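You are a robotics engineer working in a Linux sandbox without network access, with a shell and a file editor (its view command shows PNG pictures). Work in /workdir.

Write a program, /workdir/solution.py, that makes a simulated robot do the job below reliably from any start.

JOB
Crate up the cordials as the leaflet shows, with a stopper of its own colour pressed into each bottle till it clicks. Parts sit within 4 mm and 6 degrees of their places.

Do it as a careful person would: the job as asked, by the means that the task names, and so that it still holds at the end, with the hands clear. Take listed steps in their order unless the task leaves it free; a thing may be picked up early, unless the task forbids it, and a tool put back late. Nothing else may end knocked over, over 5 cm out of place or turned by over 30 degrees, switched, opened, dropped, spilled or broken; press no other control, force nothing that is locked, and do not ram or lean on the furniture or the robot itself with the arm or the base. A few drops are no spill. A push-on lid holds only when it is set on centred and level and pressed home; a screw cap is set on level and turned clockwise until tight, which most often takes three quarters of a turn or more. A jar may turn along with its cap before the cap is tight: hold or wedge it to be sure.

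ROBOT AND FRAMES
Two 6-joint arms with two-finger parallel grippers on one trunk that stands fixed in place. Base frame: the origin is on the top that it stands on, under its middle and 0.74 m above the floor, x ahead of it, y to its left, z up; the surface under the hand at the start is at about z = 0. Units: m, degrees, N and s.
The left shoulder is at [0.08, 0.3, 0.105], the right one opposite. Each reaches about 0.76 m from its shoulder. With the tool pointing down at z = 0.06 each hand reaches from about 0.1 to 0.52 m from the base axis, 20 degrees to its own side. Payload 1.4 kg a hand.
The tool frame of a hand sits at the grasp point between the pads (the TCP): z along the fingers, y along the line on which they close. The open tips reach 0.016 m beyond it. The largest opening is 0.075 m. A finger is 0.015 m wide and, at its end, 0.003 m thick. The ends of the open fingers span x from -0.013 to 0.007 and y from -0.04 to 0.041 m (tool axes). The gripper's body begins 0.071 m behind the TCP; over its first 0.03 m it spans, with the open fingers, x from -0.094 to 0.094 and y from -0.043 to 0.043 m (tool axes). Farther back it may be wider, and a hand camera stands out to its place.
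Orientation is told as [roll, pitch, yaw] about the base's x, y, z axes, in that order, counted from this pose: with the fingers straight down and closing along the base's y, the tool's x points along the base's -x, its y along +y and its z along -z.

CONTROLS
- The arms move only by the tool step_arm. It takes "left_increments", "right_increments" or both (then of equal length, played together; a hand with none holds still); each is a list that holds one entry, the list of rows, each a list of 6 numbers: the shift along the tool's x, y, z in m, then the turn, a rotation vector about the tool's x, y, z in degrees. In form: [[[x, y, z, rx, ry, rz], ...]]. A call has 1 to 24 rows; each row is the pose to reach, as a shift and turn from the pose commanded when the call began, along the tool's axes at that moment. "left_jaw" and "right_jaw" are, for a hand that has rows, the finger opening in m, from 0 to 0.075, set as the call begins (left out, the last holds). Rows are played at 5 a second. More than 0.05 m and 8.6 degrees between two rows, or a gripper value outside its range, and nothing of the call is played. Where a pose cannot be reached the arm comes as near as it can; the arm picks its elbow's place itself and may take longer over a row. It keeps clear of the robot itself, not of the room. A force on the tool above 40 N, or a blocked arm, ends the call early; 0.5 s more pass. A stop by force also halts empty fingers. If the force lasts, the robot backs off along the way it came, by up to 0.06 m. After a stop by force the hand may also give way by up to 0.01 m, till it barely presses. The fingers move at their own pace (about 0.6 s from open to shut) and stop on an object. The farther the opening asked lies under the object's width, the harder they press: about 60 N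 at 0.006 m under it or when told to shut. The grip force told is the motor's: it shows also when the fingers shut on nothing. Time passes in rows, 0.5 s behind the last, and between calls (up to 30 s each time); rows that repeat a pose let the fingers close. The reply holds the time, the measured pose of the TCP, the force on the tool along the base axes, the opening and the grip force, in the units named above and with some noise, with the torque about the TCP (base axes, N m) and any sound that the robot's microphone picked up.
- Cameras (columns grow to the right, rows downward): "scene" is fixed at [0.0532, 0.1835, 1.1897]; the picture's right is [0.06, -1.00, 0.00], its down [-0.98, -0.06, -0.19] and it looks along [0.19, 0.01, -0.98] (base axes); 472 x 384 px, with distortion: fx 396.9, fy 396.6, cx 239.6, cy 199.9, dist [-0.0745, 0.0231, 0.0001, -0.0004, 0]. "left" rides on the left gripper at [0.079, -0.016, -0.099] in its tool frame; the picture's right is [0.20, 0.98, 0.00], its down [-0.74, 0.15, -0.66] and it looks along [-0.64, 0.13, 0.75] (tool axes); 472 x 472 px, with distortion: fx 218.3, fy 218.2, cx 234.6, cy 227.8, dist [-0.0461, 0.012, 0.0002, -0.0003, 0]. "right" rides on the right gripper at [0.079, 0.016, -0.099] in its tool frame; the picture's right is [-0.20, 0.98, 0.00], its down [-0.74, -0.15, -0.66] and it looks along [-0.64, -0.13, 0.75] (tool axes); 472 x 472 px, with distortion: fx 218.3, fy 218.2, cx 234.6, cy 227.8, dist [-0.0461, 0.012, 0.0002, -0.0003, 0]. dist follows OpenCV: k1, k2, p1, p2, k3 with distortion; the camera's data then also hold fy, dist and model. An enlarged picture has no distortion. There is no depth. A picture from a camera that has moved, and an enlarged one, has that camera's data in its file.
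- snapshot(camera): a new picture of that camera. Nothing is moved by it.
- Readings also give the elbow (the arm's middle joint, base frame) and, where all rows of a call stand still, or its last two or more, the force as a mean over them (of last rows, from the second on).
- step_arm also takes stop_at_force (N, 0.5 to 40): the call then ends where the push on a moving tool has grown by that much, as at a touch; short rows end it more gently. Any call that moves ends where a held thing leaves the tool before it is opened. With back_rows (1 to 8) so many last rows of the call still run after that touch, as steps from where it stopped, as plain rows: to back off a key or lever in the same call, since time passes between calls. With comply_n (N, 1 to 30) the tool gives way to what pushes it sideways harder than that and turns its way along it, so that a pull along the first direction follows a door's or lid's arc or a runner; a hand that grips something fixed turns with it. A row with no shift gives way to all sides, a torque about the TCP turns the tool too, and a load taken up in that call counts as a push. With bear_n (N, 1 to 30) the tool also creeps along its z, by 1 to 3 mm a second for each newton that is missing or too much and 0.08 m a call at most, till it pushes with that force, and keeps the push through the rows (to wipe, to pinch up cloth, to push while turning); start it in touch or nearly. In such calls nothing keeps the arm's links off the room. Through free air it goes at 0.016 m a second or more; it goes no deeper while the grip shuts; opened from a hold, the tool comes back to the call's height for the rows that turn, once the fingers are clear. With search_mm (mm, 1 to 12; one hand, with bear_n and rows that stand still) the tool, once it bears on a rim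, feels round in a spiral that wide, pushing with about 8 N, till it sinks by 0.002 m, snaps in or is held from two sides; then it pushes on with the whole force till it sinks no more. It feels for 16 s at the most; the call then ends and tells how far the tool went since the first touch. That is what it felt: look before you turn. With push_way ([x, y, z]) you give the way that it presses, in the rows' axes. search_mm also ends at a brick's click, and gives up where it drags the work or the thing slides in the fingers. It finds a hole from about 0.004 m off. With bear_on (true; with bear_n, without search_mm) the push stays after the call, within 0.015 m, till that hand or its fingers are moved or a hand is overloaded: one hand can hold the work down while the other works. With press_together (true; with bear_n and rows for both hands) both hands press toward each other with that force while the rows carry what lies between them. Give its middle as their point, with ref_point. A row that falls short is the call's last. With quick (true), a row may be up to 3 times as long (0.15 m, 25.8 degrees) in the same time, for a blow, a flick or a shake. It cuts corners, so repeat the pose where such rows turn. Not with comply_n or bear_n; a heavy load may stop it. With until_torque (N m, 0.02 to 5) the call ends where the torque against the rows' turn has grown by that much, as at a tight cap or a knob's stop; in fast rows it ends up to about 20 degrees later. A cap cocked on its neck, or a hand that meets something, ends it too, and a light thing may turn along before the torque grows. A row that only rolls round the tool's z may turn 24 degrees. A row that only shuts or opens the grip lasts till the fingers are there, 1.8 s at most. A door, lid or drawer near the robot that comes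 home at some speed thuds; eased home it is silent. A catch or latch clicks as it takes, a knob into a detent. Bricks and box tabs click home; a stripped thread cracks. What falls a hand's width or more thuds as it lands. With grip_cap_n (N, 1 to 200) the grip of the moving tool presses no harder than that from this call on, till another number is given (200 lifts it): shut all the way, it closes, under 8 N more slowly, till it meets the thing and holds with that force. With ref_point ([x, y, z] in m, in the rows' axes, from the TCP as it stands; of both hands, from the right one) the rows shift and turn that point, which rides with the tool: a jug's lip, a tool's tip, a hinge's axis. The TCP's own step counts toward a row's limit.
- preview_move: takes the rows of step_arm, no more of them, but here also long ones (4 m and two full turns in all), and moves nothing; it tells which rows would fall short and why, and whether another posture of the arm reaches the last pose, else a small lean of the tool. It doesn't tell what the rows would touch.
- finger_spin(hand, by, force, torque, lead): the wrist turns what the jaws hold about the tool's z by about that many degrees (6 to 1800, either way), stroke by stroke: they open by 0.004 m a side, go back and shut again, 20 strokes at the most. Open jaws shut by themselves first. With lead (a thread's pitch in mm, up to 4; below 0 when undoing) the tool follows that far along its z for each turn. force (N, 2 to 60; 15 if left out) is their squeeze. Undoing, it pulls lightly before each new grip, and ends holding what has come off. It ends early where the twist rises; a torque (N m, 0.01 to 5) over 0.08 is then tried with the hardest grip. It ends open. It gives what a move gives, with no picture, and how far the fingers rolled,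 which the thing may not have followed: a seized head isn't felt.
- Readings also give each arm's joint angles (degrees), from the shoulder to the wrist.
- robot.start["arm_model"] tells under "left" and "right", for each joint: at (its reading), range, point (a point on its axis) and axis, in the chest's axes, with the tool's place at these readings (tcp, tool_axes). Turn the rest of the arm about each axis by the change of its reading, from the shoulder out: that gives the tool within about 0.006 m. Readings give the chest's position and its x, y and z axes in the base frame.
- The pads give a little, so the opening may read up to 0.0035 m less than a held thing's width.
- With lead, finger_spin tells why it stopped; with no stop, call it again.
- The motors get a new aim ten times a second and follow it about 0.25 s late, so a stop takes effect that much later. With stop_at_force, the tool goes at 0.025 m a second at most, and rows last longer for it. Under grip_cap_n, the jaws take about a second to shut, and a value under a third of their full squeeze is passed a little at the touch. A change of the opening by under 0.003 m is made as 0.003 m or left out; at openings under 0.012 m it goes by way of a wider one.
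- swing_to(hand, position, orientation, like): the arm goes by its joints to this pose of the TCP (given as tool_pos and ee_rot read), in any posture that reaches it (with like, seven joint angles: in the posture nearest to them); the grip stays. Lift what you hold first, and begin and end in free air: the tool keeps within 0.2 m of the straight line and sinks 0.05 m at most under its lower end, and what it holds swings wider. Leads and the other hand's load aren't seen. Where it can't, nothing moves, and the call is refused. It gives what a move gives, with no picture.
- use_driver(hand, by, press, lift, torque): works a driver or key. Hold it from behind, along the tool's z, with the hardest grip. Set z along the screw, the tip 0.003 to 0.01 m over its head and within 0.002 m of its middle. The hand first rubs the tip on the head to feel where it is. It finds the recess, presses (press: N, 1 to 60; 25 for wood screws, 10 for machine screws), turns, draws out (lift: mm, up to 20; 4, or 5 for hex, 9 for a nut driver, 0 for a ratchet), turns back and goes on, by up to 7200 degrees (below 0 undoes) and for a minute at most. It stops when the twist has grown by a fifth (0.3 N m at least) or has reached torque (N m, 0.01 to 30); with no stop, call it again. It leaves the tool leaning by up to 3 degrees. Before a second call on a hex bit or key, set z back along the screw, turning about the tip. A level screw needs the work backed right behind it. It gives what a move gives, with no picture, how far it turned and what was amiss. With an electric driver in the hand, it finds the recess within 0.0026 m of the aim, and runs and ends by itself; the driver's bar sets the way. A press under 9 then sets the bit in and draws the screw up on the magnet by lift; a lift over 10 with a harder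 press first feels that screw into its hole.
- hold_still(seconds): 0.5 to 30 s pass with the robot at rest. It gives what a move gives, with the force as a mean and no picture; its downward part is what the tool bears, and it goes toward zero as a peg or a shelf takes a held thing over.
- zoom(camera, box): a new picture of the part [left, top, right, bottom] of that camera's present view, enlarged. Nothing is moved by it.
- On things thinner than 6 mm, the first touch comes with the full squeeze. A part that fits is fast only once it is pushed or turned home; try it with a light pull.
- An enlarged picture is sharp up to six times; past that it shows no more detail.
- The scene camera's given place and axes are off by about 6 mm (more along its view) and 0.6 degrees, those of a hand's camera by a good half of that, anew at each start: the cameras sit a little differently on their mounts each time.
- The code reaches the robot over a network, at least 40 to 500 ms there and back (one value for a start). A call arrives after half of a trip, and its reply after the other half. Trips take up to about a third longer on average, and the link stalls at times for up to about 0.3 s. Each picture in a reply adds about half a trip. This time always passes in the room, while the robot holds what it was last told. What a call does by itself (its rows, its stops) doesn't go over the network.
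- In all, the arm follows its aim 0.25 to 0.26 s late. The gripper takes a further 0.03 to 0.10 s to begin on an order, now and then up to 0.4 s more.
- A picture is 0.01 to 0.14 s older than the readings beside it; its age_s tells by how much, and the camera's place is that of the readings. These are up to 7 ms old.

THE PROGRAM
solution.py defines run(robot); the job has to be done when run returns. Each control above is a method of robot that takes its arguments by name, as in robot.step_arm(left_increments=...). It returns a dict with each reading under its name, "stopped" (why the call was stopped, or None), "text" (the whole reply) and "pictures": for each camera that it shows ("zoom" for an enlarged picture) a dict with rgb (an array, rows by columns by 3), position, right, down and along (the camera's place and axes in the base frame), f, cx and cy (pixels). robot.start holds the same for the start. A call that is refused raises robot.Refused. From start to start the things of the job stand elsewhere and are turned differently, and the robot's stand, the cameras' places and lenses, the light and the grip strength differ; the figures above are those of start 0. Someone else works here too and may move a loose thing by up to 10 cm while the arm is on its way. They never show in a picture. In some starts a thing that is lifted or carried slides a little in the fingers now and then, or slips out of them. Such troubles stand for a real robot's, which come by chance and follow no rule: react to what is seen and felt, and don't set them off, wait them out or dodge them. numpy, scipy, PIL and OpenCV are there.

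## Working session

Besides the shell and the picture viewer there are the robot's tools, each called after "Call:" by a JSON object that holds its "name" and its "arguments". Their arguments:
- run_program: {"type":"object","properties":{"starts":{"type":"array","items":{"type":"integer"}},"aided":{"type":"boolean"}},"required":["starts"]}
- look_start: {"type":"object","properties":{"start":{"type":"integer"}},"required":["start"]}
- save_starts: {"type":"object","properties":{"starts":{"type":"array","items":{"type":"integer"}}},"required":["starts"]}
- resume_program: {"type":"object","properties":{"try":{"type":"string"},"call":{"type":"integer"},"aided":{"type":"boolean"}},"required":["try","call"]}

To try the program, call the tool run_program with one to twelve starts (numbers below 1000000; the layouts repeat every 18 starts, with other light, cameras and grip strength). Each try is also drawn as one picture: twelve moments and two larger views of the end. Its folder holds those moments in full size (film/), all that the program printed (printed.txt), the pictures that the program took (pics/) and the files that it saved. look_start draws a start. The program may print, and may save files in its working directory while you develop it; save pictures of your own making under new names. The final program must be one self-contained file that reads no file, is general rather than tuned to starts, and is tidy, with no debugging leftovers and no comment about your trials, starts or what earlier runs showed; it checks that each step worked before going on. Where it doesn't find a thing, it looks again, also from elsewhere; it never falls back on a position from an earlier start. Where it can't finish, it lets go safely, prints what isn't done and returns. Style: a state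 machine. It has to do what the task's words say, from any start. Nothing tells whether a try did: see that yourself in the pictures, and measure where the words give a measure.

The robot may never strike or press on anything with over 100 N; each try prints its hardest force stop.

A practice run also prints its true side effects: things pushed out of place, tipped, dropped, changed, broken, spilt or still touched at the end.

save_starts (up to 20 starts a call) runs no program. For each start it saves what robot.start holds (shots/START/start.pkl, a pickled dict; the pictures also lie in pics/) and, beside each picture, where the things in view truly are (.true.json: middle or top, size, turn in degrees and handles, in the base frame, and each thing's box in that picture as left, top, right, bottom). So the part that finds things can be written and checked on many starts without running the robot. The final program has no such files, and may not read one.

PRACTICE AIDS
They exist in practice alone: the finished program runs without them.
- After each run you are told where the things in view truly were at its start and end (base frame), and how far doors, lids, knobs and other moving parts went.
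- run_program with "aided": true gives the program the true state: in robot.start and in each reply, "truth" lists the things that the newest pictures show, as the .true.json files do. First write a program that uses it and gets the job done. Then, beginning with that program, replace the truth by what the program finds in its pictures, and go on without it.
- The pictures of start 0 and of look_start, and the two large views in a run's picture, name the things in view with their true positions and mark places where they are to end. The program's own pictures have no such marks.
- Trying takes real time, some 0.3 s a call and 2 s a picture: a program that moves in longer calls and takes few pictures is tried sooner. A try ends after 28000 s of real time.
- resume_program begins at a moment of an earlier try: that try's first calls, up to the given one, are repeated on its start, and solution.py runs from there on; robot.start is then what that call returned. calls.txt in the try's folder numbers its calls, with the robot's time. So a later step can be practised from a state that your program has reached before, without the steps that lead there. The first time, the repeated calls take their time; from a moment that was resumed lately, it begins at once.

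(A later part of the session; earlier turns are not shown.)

Call:
{"name": "run_program", "arguments": {"starts": [9,10,11,12,13,14,15,16,17], "aided": true}}

```text
start 9: the program ran to its end; ended at 133 s after 68 calls; force stops 0; side effects: none; picture: runs/009_start9/film.png
truly, at the start (base frame, m): cordial crate middle [0.363, 0.199, 0.037], turned -85.0 degrees; long divider middle [0.464, 0.507, 0.055], turned -70.0 degrees; short divider middle [0.37, 0.473, 0.055], turned -70.0 degrees; short divider middle [0.417, 0.49, 0.055], turned -70.0 degrees; plum cordial bottle middle [0.105, 0.14, 0.083], turned 50.0 degrees; apple cordial bottle middle [0.375, -0.252, 0.083], turned -163.0 degrees; rhubarb cordial bottle middle [0.11, -0.015, 0.083], turned 41.0 degrees; rhubarb cordial bottle middle [0.321, 0.032, 0.083], turned 1.0 degrees; apple cordial bottle middle [0.327, -0.147, 0.083], turned -38.0 degrees; plum cordial bottle middle [0.416, -0.095, 0.083], turned 72.0 degrees; purple stopper middle [0.494, 0.061, 0.015], turned 87.0 degrees; yellow stopper middle [0.184, 0.217, 0.015], turned 11.0 degrees; pink stopper middle [0.466, 0.341, 0.015], turned 109.0 degrees; pink stopper middle [0.264, 0.407, 0.015], turned -166.0 degrees; yellow stopper middle [0.479, 0.152, 0.015], turned -57.0 degrees; purple stopper middle [0.525, 0.258, 0.015], turned -130.0 degrees
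truly, at the end (base frame, m): cordial crate middle [0.363, 0.199, 0.037], turned -85.0 degrees; long divider middle [0.464, 0.507, 0.055], turned -70.0 degrees; short divider middle [0.37, 0.473, 0.055], turned -70.0 degrees; short divider middle [0.417, 0.49, 0.055], turned -70.0 degrees; plum cordial bottle middle [0.105, 0.14, 0.083], turned 50.0 degrees; apple cordial bottle middle [0.375, -0.252, 0.083], turned -163.0 degrees; rhubarb cordial bottle middle [0.11, -0.015, 0.083], turned 41.0 degrees; rhubarb cordial bottle middle [0.321, 0.032, 0.083], turned 1.0 degrees; apple cordial bottle middle [0.327, -0.147, 0.083], turned -38.0 degrees; plum cordial bottle middle [0.416, -0.095, 0.083], turned 72.0 degrees; purple stopper middle [0.494, 0.061, 0.015], turned 87.0 degrees; yellow stopper middle [0.184, 0.217, 0.015], turned 11.0 degrees; pink stopper middle [0.466, 0.341, 0.015], turned 109.0 degrees; pink stopper middle [0.264, 0.407, 0.015], turned -166.0 degrees; yellow stopper middle [0.479, 0.152, 0.015], turned -57.0 degrees; purple stopper middle [0.525, 0.258, 0.015], turned -130.0 degrees
calls 69 cpu 1

start 10: the program ran to its end; ended at 133 s after 70 calls; force stops 0; side effects: none; picture: runs/009_start10/film.png
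truly, at the start (base frame, m): cordial crate middle [0.365, 0.013, 0.037], turned -77.0 degrees; long divider middle [0.47, 0.29, 0.055], turned -70.0 degrees; short divider middle [0.376, 0.257, 0.055], turned -70.0 degrees; short divider middle [0.423, 0.274, 0.055], turned -70.0 degrees; plum cordial bottle middle [0.394, -0.242, 0.083], turned -8.0 degrees; apple cordial bottle middle [0.195, -0.207, 0.083], turned 33.0 degrees; rhubarb cordial bottle middle [0.58, -0.191, 0.083], turned 44.0 degrees; rhubarb cordial bottle middle [0.548, -0.28, 0.083], turned 84.0 degrees; apple cordial bottle middle [0.555, -0.103, 0.083], turned -150.0 degrees; plum cordial bottle middle [0.326, -0.374, 0.083], turned -40.0 degrees; purple stopper middle [0.241, -0.392, 0.015], turned 38.0 degrees; yellow stopper middle [0.21, 0.294, 0.015], turned -162.0 degrees; pink stopper middle [0.356, -0.127, 0.015], turned -91.0 degrees; pink stopper middle [0.158, 0.018, 0.015], turned -15.0 degrees; yellow stopper middle [0.285, -0.216, 0.015], turned 22.0 degrees; divider rack middle [0.423, 0.274, 0.013], turned -70.0 degrees
truly, at the end (base frame, m): cordial crate middle [0.365, 0.013, 0.037], turned -77.0 degrees; long divider middle [0.47, 0.29, 0.055], turned -70.0 degrees; short divider middle [0.376, 0.257, 0.055], turned -70.0 degrees; short divider middle [0.423, 0.274, 0.055], turned -70.0 degrees; plum cordial bottle middle [0.394, -0.242, 0.083], turned -8.0 degrees; apple cordial bottle middle [0.195, -0.207, 0.083], turned 33.0 degrees; rhubarb cordial bottle middle [0.58, -0.191, 0.083], turned 44.0 degrees; rhubarb cordial bottle middle [0.548, -0.28, 0.083], turned 84.0 degrees; apple cordial bottle middle [0.555, -0.103, 0.083], turned -150.0 degrees; plum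 cordial bottle middle [0.326, -0.374, 0.083], turned -40.0 degrees; purple stopper middle [0.241, -0.392, 0.015], turned 38.0 degrees; yellow stopper middle [0.21, 0.294, 0.015], turned -162.0 degrees; pink stopper middle [0.356, -0.127, 0.015], turned -91.0 degrees; pink stopper middle [0.158, 0.018, 0.015], turned -15.0 degrees; yellow stopper middle [0.285, -0.216, 0.015], turned 22.0 degrees; purple stopper middle [0.2, 0.22, 0.015], turned 21.0 degrees
calls 71 cpu 1

start 11: the program ran to its end; ended at 130 s after 67 calls; force stops 0; side effects: none; picture: runs/009_start11/film.png
truly, at the start (base frame, m): cordial crate middle [0.398, 0.111, 0.037], turned -163.0 degrees; long divider middle [0.427, 0.33, 0.055], turned -104.0 degrees; short divider middle [0.33, 0.354, 0.055], turned -104.0 degrees; short divider middle [0.379, 0.342, 0.055], turned -104.0 degrees; plum cordial bottle middle [0.315, -0.198, 0.083], turned -136.0 degrees; apple cordial bottle middle [0.567, -0.269, 0.083], turned -46.0 degrees; rhubarb cordial bottle middle [0.4, -0.295, 0.083], turned 163.0 degrees; rhubarb cordial bottle middle [0.161, -0.066, 0.083], turned -50.0 degrees; apple cordial bottle middle [0.335, -0.1, 0.083], turned 65.0 degrees; plum cordial bottle middle [0.537, -0.077, 0.083], turned -50.0 degrees; purple stopper middle [0.31, -0.283, 0.015], turned -179.0 degrees; yellow stopper middle [0.165, 0.169, 0.015], turned -39.0 degrees; pink stopper middle [0.458, -0.039, 0.015], turned -67.0 degrees; pink stopper middle [0.139, 0.11, 0.015], turned 27.0 degrees; yellow stopper middle [0.236, -0.186, 0.015], turned 81.0 degrees; purple stopper middle [0.498, 0.332, 0.015], turned -93.0 degrees
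truly, at the end (base frame, m): cordial crate middle [0.398, 0.111, 0.037], turned -163.0 degrees; long divider middle [0.427, 0.33, 0.055], turned -104.0 degrees; short divider middle [0.33, 0.354, 0.055], turned -104.0 degrees; short divider middle [0.379, 0.342, 0.055], turned -104.0 degrees; plum cordial bottle middle [0.315, -0.198, 0.083], turned -136.0 degrees; apple cordial bottle middle [0.567, -0.269, 0.083], turned -46.0 degrees; rhubarb cordial bottle middle [0.4, -0.295, 0.083], turned 163.0 degrees; rhubarb cordial bottle middle [0.161, -0.066, 0.083], turned -50.0 degrees; apple cordial bottle middle [0.335, -0.1, 0.083], turned 65.0 degrees; plum cordial bottle middle [0.537, -0.077, 0.083], turned -50.0 degrees; purple stopper middle [0.31, -0.283, 0.015], turned -179.0 degrees; yellow stopper middle [0.165, 0.169, 0.015], turned -39.0 degrees; pink stopper middle [0.458, -0.039, 0.015], turned -67.0 degrees; pink stopper middle [0.139, 0.11, 0.015], turned 27.0 degrees; yellow stopper middle [0.236, -0.186, 0.015], turned 81.0 degrees; purple stopper middle [0.498, 0.332, 0.015], turned -93.0 degrees
calls 68 cpu 1

start 12: the program ran to its end; ended at 136 s after 68 calls; force stops 0; side effects: none; picture: runs/009_start12/film.png
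truly, at the start (base frame, m): cordial crate middle [0.377, -0.225, 0.037], turned -87.0 degrees; long divider middle [0.354, 0.048, 0.055], turned -125.0 degrees; short divider middle [0.272, 0.105, 0.055], turned -125.0 degrees; short divider middle [0.313, 0.076, 0.055], turned -125.0 degrees; plum cordial bottle middle [0.144, -0.551, 0.083], turned 117.0 degrees; apple cordial bottle middle [0.478, -0.523, 0.083], turned -128.0 degrees; rhubarb cordial bottle middle [0.369, -0.527, 0.083], turned 140.0 degrees; rhubarb cordial bottle middle [0.522, -0.408, 0.083], turned 143.0 degrees; apple cordial bottle middle [0.322, -0.405, 0.083], turned -10.0 degrees; plum cordial bottle middle [0.531, -0.231, 0.083], turned 128.0 degrees; purple stopper middle [0.251, -0.441, 0.015], turned 114.0 degrees; yellow stopper middle [0.503, -0.317, 0.015], turned 138.0 degrees; pink stopper middle [0.188, -0.157, 0.015], turned 124.0 degrees; pink stopper middle [0.375, -0.628, 0.015], turned -93.0 degrees; yellow stopper middle [0.148, -0.47, 0.015], turned 63.0 degrees; purple stopper middle [0.285, -0.178, 0.013], turned 30.0 degrees
truly, at the end (base frame, m): cordial crate middle [0.377, -0.225, 0.037], turned -87.0 degrees; long divider middle [0.354, 0.048, 0.055], turned -125.0 degrees; short divider middle [0.272, 0.105, 0.055], turned -125.0 degrees; short divider middle [0.313, 0.076, 0.055], turned -125.0 degrees; plum cordial bottle middle [0.143, -0.55, 0.083], turned 120.0 degrees; apple cordial bottle middle [0.478, -0.523, 0.083], turned -128.0 degrees; rhubarb cordial bottle middle [0.369, -0.527, 0.083], turned 140.0 degrees; rhubarb cordial bottle middle [0.522, -0.408, 0.083], turned 143.0 degrees; apple cordial bottle middle [0.322, -0.405, 0.083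], turned -10.0 degrees; plum cordial bottle middle [0.531, -0.231, 0.083], turned 128.0 degrees; purple stopper middle [0.251, -0.441, 0.015], turned 114.0 degrees; yellow stopper middle [0.503, -0.317, 0.015], turned 138.0 degrees; pink stopper middle [0.188, -0.157, 0.015], turned 124.0 degrees; pink stopper middle [0.375, -0.628, 0.015], turned -93.0 degrees; yellow stopper middle [0.148, -0.47, 0.015], turned 63.0 degrees; divider rack middle [0.313, 0.076, 0.013], turned -125.0 degrees
calls 69 cpu 1

start 13: the program ran to its end; ended at 118 s after 67 calls; force stops 0; side effects: none; picture: runs/009_start13/film.png
truly, at the start (base frame, m): cordial crate middle [0.397, -0.134, 0.037], turned -146.0 degrees; long divider middle [0.47, 0.193, 0.055], turned -75.0 degrees; short divider middle [0.374, 0.166, 0.055], turned -75.0 degrees; short divider middle [0.422, 0.18, 0.055], turned -75.0 degrees; plum cordial bottle middle [0.213, -0.38, 0.083], turned -65.0 degrees; apple cordial bottle middle [0.328, -0.516, 0.083], turned 115.0 degrees; rhubarb cordial bottle middle [0.465, -0.421, 0.083], turned -74.0 degrees; rhubarb cordial bottle middle [0.125, -0.168, 0.083], turned -145.0 degrees; apple cordial bottle middle [0.378, -0.307, 0.083], turned 174.0 degrees; plum cordial bottle middle [0.608, -0.272, 0.083], turned -121.0 degrees; purple stopper middle [0.315, 0.018, 0.015], turned 169.0 degrees; yellow stopper middle [0.2, 0.007, 0.015], turned 91.0 degrees; pink stopper middle [0.194, -0.151, 0.015], turned -12.0 degrees; pink stopper middle [0.269, 0.12, 0.015], turned -132.0 degrees; yellow stopper middle [0.177, -0.04, 0.015], turned 90.0 degrees; purple stopper middle [0.411, 0.022, 0.015], turned -61.0 degrees
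truly, at the end (base frame, m): cordial crate middle [0.397, -0.134, 0.037], turned -146.0 degrees; long divider middle [0.47, 0.193, 0.055], turned -75.0 degrees; short divider middle [0.374, 0.166, 0.055], turned -75.0 degrees; short divider middle [0.422, 0.18, 0.055], turned -75.0 degrees; plum cordial bottle middle [0.213, -0.38, 0.083], turned -65.0 degrees; apple cordial bottle middle [0.328, -0.516, 0.083], turned 115.0 degrees; rhubarb cordial bottle middle [0.465, -0.421, 0.083], turned -74.0 degrees; rhubarb cordial bottle middle [0.125, -0.168, 0.083], turned -145.0 degrees; apple cordial bottle middle [0.377, -0.311, 0.083], turned 174.0 degrees; plum cordial bottle middle [0.608, -0.272, 0.083], turned -121.0 degrees; purple stopper middle [0.315, 0.018, 0.015], turned 169.0 degrees; yellow stopper middle [0.2, 0.007, 0.015], turned 91.0 degrees; pink stopper middle [0.194, -0.151, 0.015], turned -12.0 degrees; pink stopper middle [0.269, 0.12, 0.015], turned -132.0 degrees; yellow stopper middle [0.177, -0.04, 0.015], turned 90.0 degrees; purple stopper middle [0.411, 0.022, 0.015], turned -61.0 degrees
calls 68 cpu 1

start 14: the program ran to its end; ended at 124 s after 68 calls; force stops 0; side effects: none; picture: runs/009_start14/film.png
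truly, at the start (base frame, m): cordial crate middle [0.405, 0.014, 0.037], turned -92.0 degrees; long divider middle [0.44, 0.246, 0.055], turned -89.0 degrees; short divider middle [0.34, 0.245, 0.055], turned -89.0 degrees; short divider middle [0.387, 0.246, 0.055], turned -89.0 degrees; plum cordial bottle middle [0.177, -0.204, 0.083], turned -68.0 degrees; apple cordial bottle middle [0.375, -0.356, 0.083], turned 107.0 degrees; rhubarb cordial bottle middle [0.338, -0.185, 0.083], turned -89.0 degrees; rhubarb cordial bottle middle [0.24, -0.395, 0.083], turned 51.0 degrees; apple cordial bottle middle [0.142, -0.092, 0.083], turned -77.0 degrees; plum cordial bottle middle [0.552, -0.075, 0.083], turned 117.0 degrees; purple stopper middle [0.155, 0.086, 0.015], turned -143.0 degrees; yellow stopper middle [0.547, 0.023, 0.015], turned 52.0 degrees; pink stopper middle [0.23, 0.248, 0.015], turned -120.0 degrees; pink stopper middle [0.549, -0.168, 0.015], turned 145.0 degrees; yellow stopper middle [0.294, 0.067, 0.015], turned 106.0 degrees; purple stopper middle [0.277, 0.152, 0.013], turned 87.0 degrees
truly, at the end (base frame, m): cordial crate middle [0.405, 0.014, 0.037], turned -92.0 degrees; long divider middle [0.44, 0.246, 0.055], turned -89.0 degrees; short divider middle [0.34, 0.245, 0.055], turned -89.0 degrees; short divider middle [0.387, 0.246, 0.055], turned -89.0 degrees; plum cordial bottle middle [0.177, -0.204, 0.083], turned -68.0 degrees; apple cordial bottle middle [0.375, -0.356, 0.083], turned 107.0 degrees; rhubarb cordial bottle middle [0.338, -0.185, 0.083], turned -89.0 degrees; rhubarb cordial bottle middle [0.24, -0.395, 0.083], turned 51.0 degrees; apple cordial bottle middle [0.142, -0.092, 0.083], turned -77.0 degrees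; plum cordial bottle middle [0.552, -0.075, 0.083], turned 117.0 degrees; purple stopper middle [0.155, 0.086, 0.015], turned -143.0 degrees; yellow stopper middle [0.547, 0.023, 0.015], turned 52.0 degrees; pink stopper middle [0.549, -0.168, 0.015], turned 145.0 degrees; yellow stopper middle [0.294, 0.067, 0.015], turned 106.0 degrees; divider rack middle [0.39, 0.246, 0.013], turned -89.0 degrees; stopper block middle [0.239, 0.016, 0.009], turned -88.0 degrees
calls 69 cpu 1

start 15: the program ran to its end; ended at 131 s after 69 calls; force stops 0; side effects: none; picture: runs/009_start15/film.png
truly, at the start (base frame, m): cordial crate middle [0.359, -0.06, 0.037], turned -82.0 degrees; long divider middle [0.373, 0.167, 0.055], turned -93.0 degrees; short divider middle [0.273, 0.173, 0.055], turned -93.0 degrees; short divider middle [0.323, 0.17, 0.055], turned -93.0 degrees; plum cordial bottle middle [0.171, -0.433, 0.083], turned 121.0 degrees; apple cordial bottle middle [0.513, -0.332, 0.083], turned -147.0 degrees; rhubarb cordial bottle middle [0.463, -0.231, 0.083], turned 102.0 degrees; rhubarb cordial bottle middle [0.292, -0.49, 0.083], turned 29.0 degrees; apple cordial bottle middle [0.354, -0.293, 0.083], turned -166.0 degrees; plum cordial bottle middle [0.518, -0.147, 0.083], turned 113.0 degrees; purple stopper middle [0.535, -0.243, 0.015], turned 35.0 degrees; yellow stopper middle [0.439, 0.126, 0.015], turned 170.0 degrees; pink stopper middle [0.102, 0.054, 0.015], turned 142.0 degrees; pink stopper middle [0.245, -0.074, 0.015], turned 80.0 degrees; yellow stopper middle [0.262, -0.301, 0.015], turned 19.0 degrees; purple stopper middle [0.445, 0.076, 0.015], turned -92.0 degrees
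truly, at the end (base frame, m): cordial crate middle [0.359, -0.06, 0.037], turned -82.0 degrees; long divider middle [0.373, 0.167, 0.055], turned -93.0 degrees; short divider middle [0.273, 0.173, 0.055], turned -93.0 degrees; short divider middle [0.323, 0.17, 0.055], turned -93.0 degrees; plum cordial bottle middle [0.171, -0.433, 0.083], turned 121.0 degrees; apple cordial bottle middle [0.513, -0.332, 0.083], turned -147.0 degrees; rhubarb cordial bottle middle [0.292, -0.49, 0.083], turned 29.0 degrees; apple cordial bottle middle [0.354, -0.293, 0.083], turned -166.0 degrees; plum cordial bottle middle [0.518, -0.147, 0.083], turned 113.0 degrees; yellow stopper middle [0.439, 0.126, 0.015], turned 170.0 degrees; pink stopper middle [0.102, 0.054, 0.015], turned 142.0 degrees; pink stopper middle [0.245, -0.074, 0.015], turned 80.0 degrees; purple stopper middle [0.445, 0.076, 0.015], turned -92.0 degrees; divider rack middle [0.323, 0.17, 0.013], turned -93.0 degrees; leaflet middle [0.61, 0.173, 0.133], turned -93.0 degrees; stopper block middle [0.195, -0.1, 0.009], turned -90.0 degrees
calls 70 cpu 1

start 16: the program ran to its end; ended at 116 s after 67 calls; force stops 0; side effects: none; picture: runs/009_start16/film.png
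truly, at the start (base frame, m): cordial crate middle [0.348, -0.156, 0.037], turned -91.0 degrees; long divider middle [0.49, 0.081, 0.055], turned -89.0 degrees; short divider middle [0.39, 0.08, 0.055], turned -89.0 degrees; short divider middle [0.44, 0.081, 0.055], turned -89.0 degrees; plum cordial bottle middle [0.2, -0.527, 0.083], turned -155.0 degrees; apple cordial bottle middle [0.283, -0.632, 0.083], turned 47.0 degrees; rhubarb cordial bottle middle [0.552, -0.377, 0.083], turned 152.0 degrees; rhubarb cordial bottle middle [0.288, -0.463, 0.083], turned -87.0 degrees; apple cordial bottle middle [0.163, -0.183, 0.083], turned -141.0 degrees; plum cordial bottle middle [0.441, -0.548, 0.083], turned -114.0 degrees; purple stopper middle [0.375, -0.348, 0.015], turned 79.0 degrees; yellow stopper middle [0.33, 0.121, 0.015], turned 51.0 degrees; pink stopper middle [0.315, -0.338, 0.015], turned 25.0 degrees; pink stopper middle [0.379, -0.438, 0.015], turned -29.0 degrees; yellow stopper middle [0.346, -0.544, 0.015], turned -57.0 degrees; purple stopper middle [0.481, -0.225, 0.015], turned -57.0 degrees
truly, at the end (base frame, m): cordial crate middle [0.348, -0.156, 0.037], turned -91.0 degrees; long divider middle [0.49, 0.081, 0.055], turned -89.0 degrees; short divider middle [0.39, 0.08, 0.055], turned -89.0 degrees; short divider middle [0.44, 0.081, 0.055], turned -89.0 degrees; plum cordial bottle middle [0.2, -0.527, 0.083], turned -155.0 degrees; apple cordial bottle middle [0.283, -0.632, 0.083], turned 47.0 degrees; rhubarb cordial bottle middle [0.552, -0.377, 0.083], turned 152.0 degrees; rhubarb cordial bottle middle [0.288, -0.463, 0.083], turned -87.0 degrees; apple cordial bottle middle [0.163, -0.183, 0.083], turned -141.0 degrees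; plum cordial bottle middle [0.441, -0.548, 0.083], turned -114.0 degrees; purple stopper middle [0.375, -0.348, 0.015], turned 79.0 degrees; yellow stopper middle [0.33, 0.121, 0.015], turned 51.0 degrees; pink stopper middle [0.315, -0.338, 0.015], turned 25.0 degrees; pink stopper middle [0.379, -0.438, 0.015], turned -29.0 degrees; yellow stopper middle [0.346, -0.544, 0.015], turned -57.0 degrees; purple stopper middle [0.481, -0.225, 0.015], turned -57.0 degrees
calls 68 cpu 1

start 17: the program ran to its end; ended at 138 s after 69 calls; force stops 0; side effects: none; picture: runs/009_start17/film.png
truly, at the start (base frame, m): cordial crate middle [0.567, -0.205, 0.037], turned -59.0 degrees; long divider middle [0.351, 0.169, 0.055], turned -121.0 degrees; short divider middle [0.266, 0.221, 0.055], turned -121.0 degrees; short divider middle [0.308, 0.195, 0.055], turned -121.0 degrees; plum cordial bottle middle [0.178, -0.484, 0.083], turned 178.0 degrees; apple cordial bottle middle [0.439, -0.427, 0.083], turned -68.0 degrees; rhubarb cordial bottle middle [0.202, -0.411, 0.083], turned -9.0 degrees; rhubarb cordial bottle middle [0.319, -0.097, 0.083], turned 49.0 degrees; apple cordial bottle middle [0.34, -0.452, 0.083], turned 116.0 degrees; plum cordial bottle middle [0.165, -0.22, 0.083], turned 111.0 degrees; purple stopper middle [0.38, -0.261, 0.015], turned 145.0 degrees; yellow stopper middle [0.157, -0.043, 0.015], turned 24.0 degrees; pink stopper middle [0.405, -0.074, 0.015], turned 74.0 degrees; pink stopper middle [0.351, -0.353, 0.015], turned -63.0 degrees; yellow stopper middle [0.202, 0.026, 0.013], turned -72.0 degrees; purple stopper middle [0.407, -0.158, 0.015], turned 171.0 degrees
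truly, at the end (base frame, m): cordial crate middle [0.567, -0.205, 0.037], turned -59.0 degrees; long divider middle [0.351, 0.169, 0.055], turned -121.0 degrees; short divider middle [0.266, 0.221, 0.055], turned -121.0 degrees; short divider middle [0.308, 0.195, 0.055], turned -121.0 degrees; plum cordial bottle middle [0.178, -0.484, 0.083], turned 178.0 degrees; apple cordial bottle middle [0.439, -0.427, 0.083], turned -68.0 degrees; rhubarb cordial bottle middle [0.202, -0.411, 0.083], turned -9.0 degrees; rhubarb cordial bottle middle [0.319, -0.097, 0.083], turned 49.0 degrees; apple cordial bottle middle [0.34, -0.452, 0.083], turned 116.0 degrees; plum cordial bottle middle [0.165, -0.22, 0.083], turned 111.0 degrees; purple stopper middle [0.38, -0.261, 0.015], turned 145.0 degrees; yellow stopper middle [0.157, -0.043, 0.015], turned 24.0 degrees; pink stopper middle [0.405, -0.074, 0.015], turned 74.0 degrees; pink stopper middle [0.351, -0.353, 0.015], turned -63.0 degrees; yellow stopper middle [0.202, 0.026, 0.013], turned -72.0 degrees; purple stopper middle [0.407, -0.158, 0.015], turned 171.0 degrees
calls 70 cpu 1
```

```bash
cd /workdir; ls; ls src tmp runs; wc -l src/*.py; cat src/geom.py src/kin.py
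```

```text
build.py
dev.py
mont.py
pics
py
runs
shots
solution.py
src
start0
tmp
runs:
002_start0
003_start3
004_start21
004_start3
004_start39
005_start3
006_start21
007_start14
007_start21
008_start0
008_start1
008_start2
008_start3
008_start4
008_start5
008_start6
008_start7
008_start8
009_start10
009_start11
009_start12
009_start13
009_start14
009_start15
009_start16
009_start17
009_start9

src:
belief.py
geom.py
kin.py
kin0.py
lab.py
rig.py
shapes.py
space.py
vision.py

tmp:
004_start21.pkl
004_start3.pkl
004_start39.pkl
C005.pkl
a.png
b.png
ba.py
c.png
cal21.pkl
cal3.pkl
e1.py
e2.py
e3.py
e4.py
e5.py
e6.py
e7.py
ed.py
m2.py
m3.py
m4.py
meas.py
recorder.py
reg.py
replay.py
t.py
  151 src/belief.py
  131 src/geom.py
  109 src/kin.py
   33 src/kin0.py
   17 src/lab.py
  173 src/rig.py
  246 src/shapes.py
  135 src/space.py
  190 src/vision.py
 1185 total
import cv2
import numpy as np
from scipy import ndimage
from scipy.spatial import ConvexHull

# ---------------------------------------------------------------- geometry

UP = np.array([0.0, 0.0, 1.0])
DEG = np.pi / 180
TOOL_DOWN = np.diag([-1.0, 1.0, -1.0])


def norm(v):
    return np.linalg.norm(v, axis=-1)


def unit(v):
    v = np.asarray(v, float)
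    return v / np.maximum(norm(v)[..., None], 1e-12)


def wrap(angle, period=2 * np.pi):
    return (angle + period / 2) % period - period / 2


def skew(v):
    return np.array([[0, -v[2], v[1]], [v[2], 0, -v[0]], [-v[1], v[0], 0.0]])


def rot(v):
    """Rotation matrix of a rotation vector."""
    return cv2.Rodrigues(np.array(v, float))[0]


def rotvec(R):
    v = np.array([R[2, 1] - R[1, 2], R[0, 2] - R[2, 0], R[1, 0] - R[0, 1]]) / 2
    s, c = norm(v), (np.trace(R) - 1) / 2
    if c < -0.99:
        return cv2.Rodrigues(np.ascontiguousarray(R))[0].ravel()
    return v if s < 1e-9 else v * np.arctan2(s, c) / s


def pose(p=(0, 0, 0), R=np.eye(3)):
    """Homogeneous matrix; p and R may be stacks."""
    p, R = np.asarray(p, float), np.asarray(R, float)
    T = np.zeros(np.broadcast_shapes(p.shape[:-1], R.shape[:-2]) + (4, 4))
    T[..., :3, :3], T[..., :3, 3], T[..., 3, 3] = R, p, 1
    return T


def turn(axis, angle):
    """Pose (or stack of poses) turned about the axis with that number."""
    angle = np.asarray(angle, float)
    i, j = (axis + 1) % 3, (axis + 2) % 3
    T = np.zeros(angle.shape + (4, 4))
    T[..., axis, axis] = T[..., 3, 3] = 1
    T[..., i, i] = T[..., j, j] = np.cos(angle)
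    T[..., j, i] = np.sin(angle)
    T[..., i, j] = -T[..., j, i]
    return T


def flat_pose(x, y, yaw=0.0, z=0.0):
    return pose(np.stack(np.broadcast_arrays(x, y, z), -1)) @ turn(2, yaw)


def lifted(T, height):
    return pose(np.multiply.outer(height, UP)) @ T


def inv(T):
    Rt = np.swapaxes(T[..., :3, :3], -1, -2)
    return pose(-(Rt @ T[..., :3, 3:])[..., 0], Rt)


def apply(T, X):
    """Moves the points X by one pose, or by each of a stack of poses."""
    if T.ndim == 2:
        return np.asarray(X, float) @ T[:3, :3].T + T[:3, 3]
    return np.asarray(X, float) @ np.swapaxes(T[..., :3, :3], -1, -2) + T[..., None, :3, 3]


def twist(x):
    """Pose of a small motion (shift, rotation vector)."""
    return pose(x[:3], rot(x[3:]))


def untwist(T):
    return np.r_[T[:3, 3], rotvec(T[:3, :3])]


def adjoint(T):
    """Carries a small motion from the frame T into the frame that T is given in."""
    A = np.zeros((6, 6))
    A[:3, :3] = A[3:, 3:] = T[:3, :3]
    A[:3, 3:] = skew(T[:3, 3]) @ T[:3, :3]
    return A


def orthonormal(R):
    u, _, vt = np.linalg.svd(R)
    return u @ vt


def yaw_of(T):
    return np.arctan2(T[1, 0], T[0, 0])


def tilt_of(T):
    return np.arccos(np.clip(T[..., 2, 2], -1, 1))


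def from_rpy(rpy):
    r, p, y = np.radians(rpy)
    return (turn(2, y) @ turn(1, p) @ turn(0, r))[:3, :3] @ TOOL_DOWN


def to_rpy(R):
    M = R @ TOOL_DOWN
    angles = np.arctan2(M[2, 1], M[2, 2]), -np.arcsin(np.clip(M[2, 0], -1, 1)), np.arctan2(M[1, 0], M[0, 0])
    return [float(a / DEG) for a in angles]


def tool_pose(p, heading, lean):
    """Tool at p, its fingers leaning from straight down toward a heading and closing level."""
    return pose(p) @ turn(2, heading) @ turn(1, -np.asarray(lean)) @ pose(R=TOOL_DOWN)


def spread(shift, angle):
    """Six standard deviations from one (or three) for the shift and one (or three) for the turn."""
    return np.r_[np.ones(3) * shift, np.ones(3) * angle]
from geom import *

# ---------------------------------------------------------------- arm kinematics
# Joint angles are counted about the axes below, from the posture with the upper arm upright and the fingers down.

HANDS = ("left", "right")
SIDE = {"left": 1, "right": -1}
OTHER = {"left": "right", "right": "left"}
JOINT_AXES = (2, 1, 1, 1, 0, 2)
JOINT_PLACES = np.array([[0, 0, 0], [0.02, 0, 0.105], [0, 0, 0.264], [0.245, 0, 0.06], [0, 0, -0.074], [0, 0, 0]])
WRIST_TO_TOOL = pose([-0.0439, 0, -0.1663], TOOL_DOWN)
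READING_ZERO = np.array([0, 0, 90, 90, 90, 0])
READING_SIGN = {"left": np.array([-1, 1, 1, 1, 1, 1]), "right": np.array([1, 1, 1, 1, -1, -1])}
LOWEST = np.radians([-140, -88, -70, -150, -70, -118])
HIGHEST = np.radians([140, 118, 85, -2, 70, 118])
LINK_MASSES = ((1, 1.3, (0, 0, 0.13)), (2, 1.0, (0.12, 0, 0.03)), (3, 0.4, (0.04, 0, -0.074)), (5, 1.0, (0, 0, -0.065)))


def link_frames(foot, q):
    """Frames of the six links and of the tool, for one posture or a stack of them."""
    T, frames = foot, []
    for k, axis in enumerate(JOINT_AXES):
        link = turn(axis, q[..., k])
        link[..., :3, 3] = JOINT_PLACES[k]
        T = T @ link
        frames.append(T)
    return np.stack(frames + [T @ WRIST_TO_TOOL], -3)


def forward(foot, q):
    return link_frames(foot, q)[..., 6, :, :]


def inverse(foot, T):
    """Joint angles for tool poses, limits aside; NaN where the arm is too short."""
    W = inv(foot) @ T @ inv(WRIST_TO_TOOL)
    swivel = np.arctan2(W[..., 1, 3], W[..., 0, 3])
    W = turn(2, -swivel) @ W
    pitch = np.arctan2(W[..., 0, 2], W[..., 2, 2])
    drop, upper = -JOINT_PLACES[4, 2], JOINT_PLACES[2, 2]
    fore, crook = norm(JOINT_PLACES[3]), np.arctan2(JOINT_PLACES[3, 0], JOINT_PLACES[3, 2])
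    x = W[..., 0, 3] + drop * np.sin(pitch) - JOINT_PLACES[1, 0]
    z = W[..., 2, 3] + drop * np.cos(pitch) - JOINT_PLACES[1, 2]
    cosine = (x * x + z * z - upper ** 2 - fore ** 2) / (2 * upper * fore)
    bend = np.arccos(np.where(np.abs(cosine) < 0.99, cosine, np.nan))
    shoulder = np.arctan2(x, z) - np.arctan2(fore * np.sin(bend), upper + fore * np.cos(bend))
    elbow = bend - crook
    return np.stack([swivel, shoulder, elbow, wrap(pitch - shoulder - elbow + 1.5) - 1.5,
                     -np.arcsin(np.clip(W[..., 1, 2], -1, 1)), np.arctan2(W[..., 1, 0], W[..., 1, 1])], -1)


def joint_twists(frames):
    """Motion in the base frame (shift at the origin, turn) for each joint, as six columns."""
    axes = np.array([frames[k, :3, axis] for k, axis in enumerate(JOINT_AXES)])
    return np.r_[np.cross(frames[:6, :3, 3], axes).T, axes.T]


def joint_torques(frames, point, force):
    """Torque on each joint from a force at a point."""
    return joint_twists(frames).T @ np.r_[force, np.cross(point, force)]


def weight_torques(frames):
    torques = np.zeros(6)
    for link, mass, middle in LINK_MASSES:
        torques[:link + 1] += joint_torques(frames, apply(frames[link], middle), -9.81 * mass * UP)[:link + 1]
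    return torques


def ball_chain(a, b, radius, gap=1.2):
    a, b = np.array(a, float), np.array(b, float)
    return [(*p, radius) for p in np.linspace(a, b, int(np.ceil(norm(b - a) / radius / gap)) + 1)]


# The robot's body as balls (x, y, z, radius): for each link, for the hand in the tool's frame, for one shut finger.
LINK_BALLS = [np.array(balls) for balls in (
    ball_chain((0, 0, 0.04), (0.015, 0, 0.1), 0.052),
    ball_chain((0, 0, 0.04), (0, 0, 0.21), 0.042) + [(0, 0, 0.264, 0.056)],
    [(0.045, 0, 0.045, 0.056)] + ball_chain((0.09, 0, 0.06), (0.21, 0, 0.06), 0.036),
    [(0, 0, 0, 0.045), (0.05, 0, -0.025, 0.038), (0.062, 0, -0.074, 0.042)])]
PALM_BALLS = np.array(
    ball_chain((-0.044, 0, -0.1), (-0.044, 0, -0.175), 0.035) + [(-0.088, 0, -0.093, 0.022)]
    + [ball for y in (-0.031, -0.01, 0.01, 0.031) for ball in ball_chain((-0.08, y, -0.07), (-0.007, y, -0.07), 0.015)])
CAMERA_BALLS = np.array(ball_chain((-0.005, 0, -0.124), (0.065, -0.014, -0.114), 0.009, 1.6) + [(0.087, -0.018, -0.108, 0.02)])
FINGER_BALLS = np.array([ball for z, r, x0, x1 in (
    (0.013, 0.003, -0.012, 0.006), (0.007, 0.0035, -0.016, 0.006), (0, 0.0045, -0.022, 0.007),
    (-0.008, 0.0055, -0.029, 0.008), (-0.018, 0.007, -0.039, 0.009), (-0.03, 0.0095, -0.058, 0.011),
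    (-0.047, 0.014, -0.096, 0.013)) for ball in ball_chain((x0 + r, r, z), (x1 - r, r, z), r, 1.4)])
POLE_BALLS = np.array([(0, 0, 0.02, 0.055), (-0.11, 0, 0.66, 0.07)] + ball_chain((0, 0, 0.07), (-0.17, 0, 0.58), 0.03, 1.5))


def finger_balls(jaw):
    finger = FINGER_BALLS + [0, jaw / 2, 0, 0]
    return np.r_[finger, finger * [1, -1, 1, 1]]


def hand_balls(hand, jaw):
    return np.r_[PALM_BALLS, CAMERA_BALLS * [1, SIDE[hand], 1, 1], finger_balls(jaw)]


def moved_balls(T, balls):
    centres = apply(T, balls[:, :3])
    return np.concatenate([centres, np.broadcast_to(balls[:, 3:], centres.shape[:-1] + (1,))], -1)


def arm_balls(frames, on_tool):
    """Balls of the links and of what rides on the tool, for the frames of one posture or of a stack."""
    parts = [moved_balls(frames[..., k, :, :], balls) for k, balls in enumerate(LINK_BALLS)]
    return np.concatenate(parts + [moved_balls(frames[..., 6, :, :], on_tool)], -2)
```

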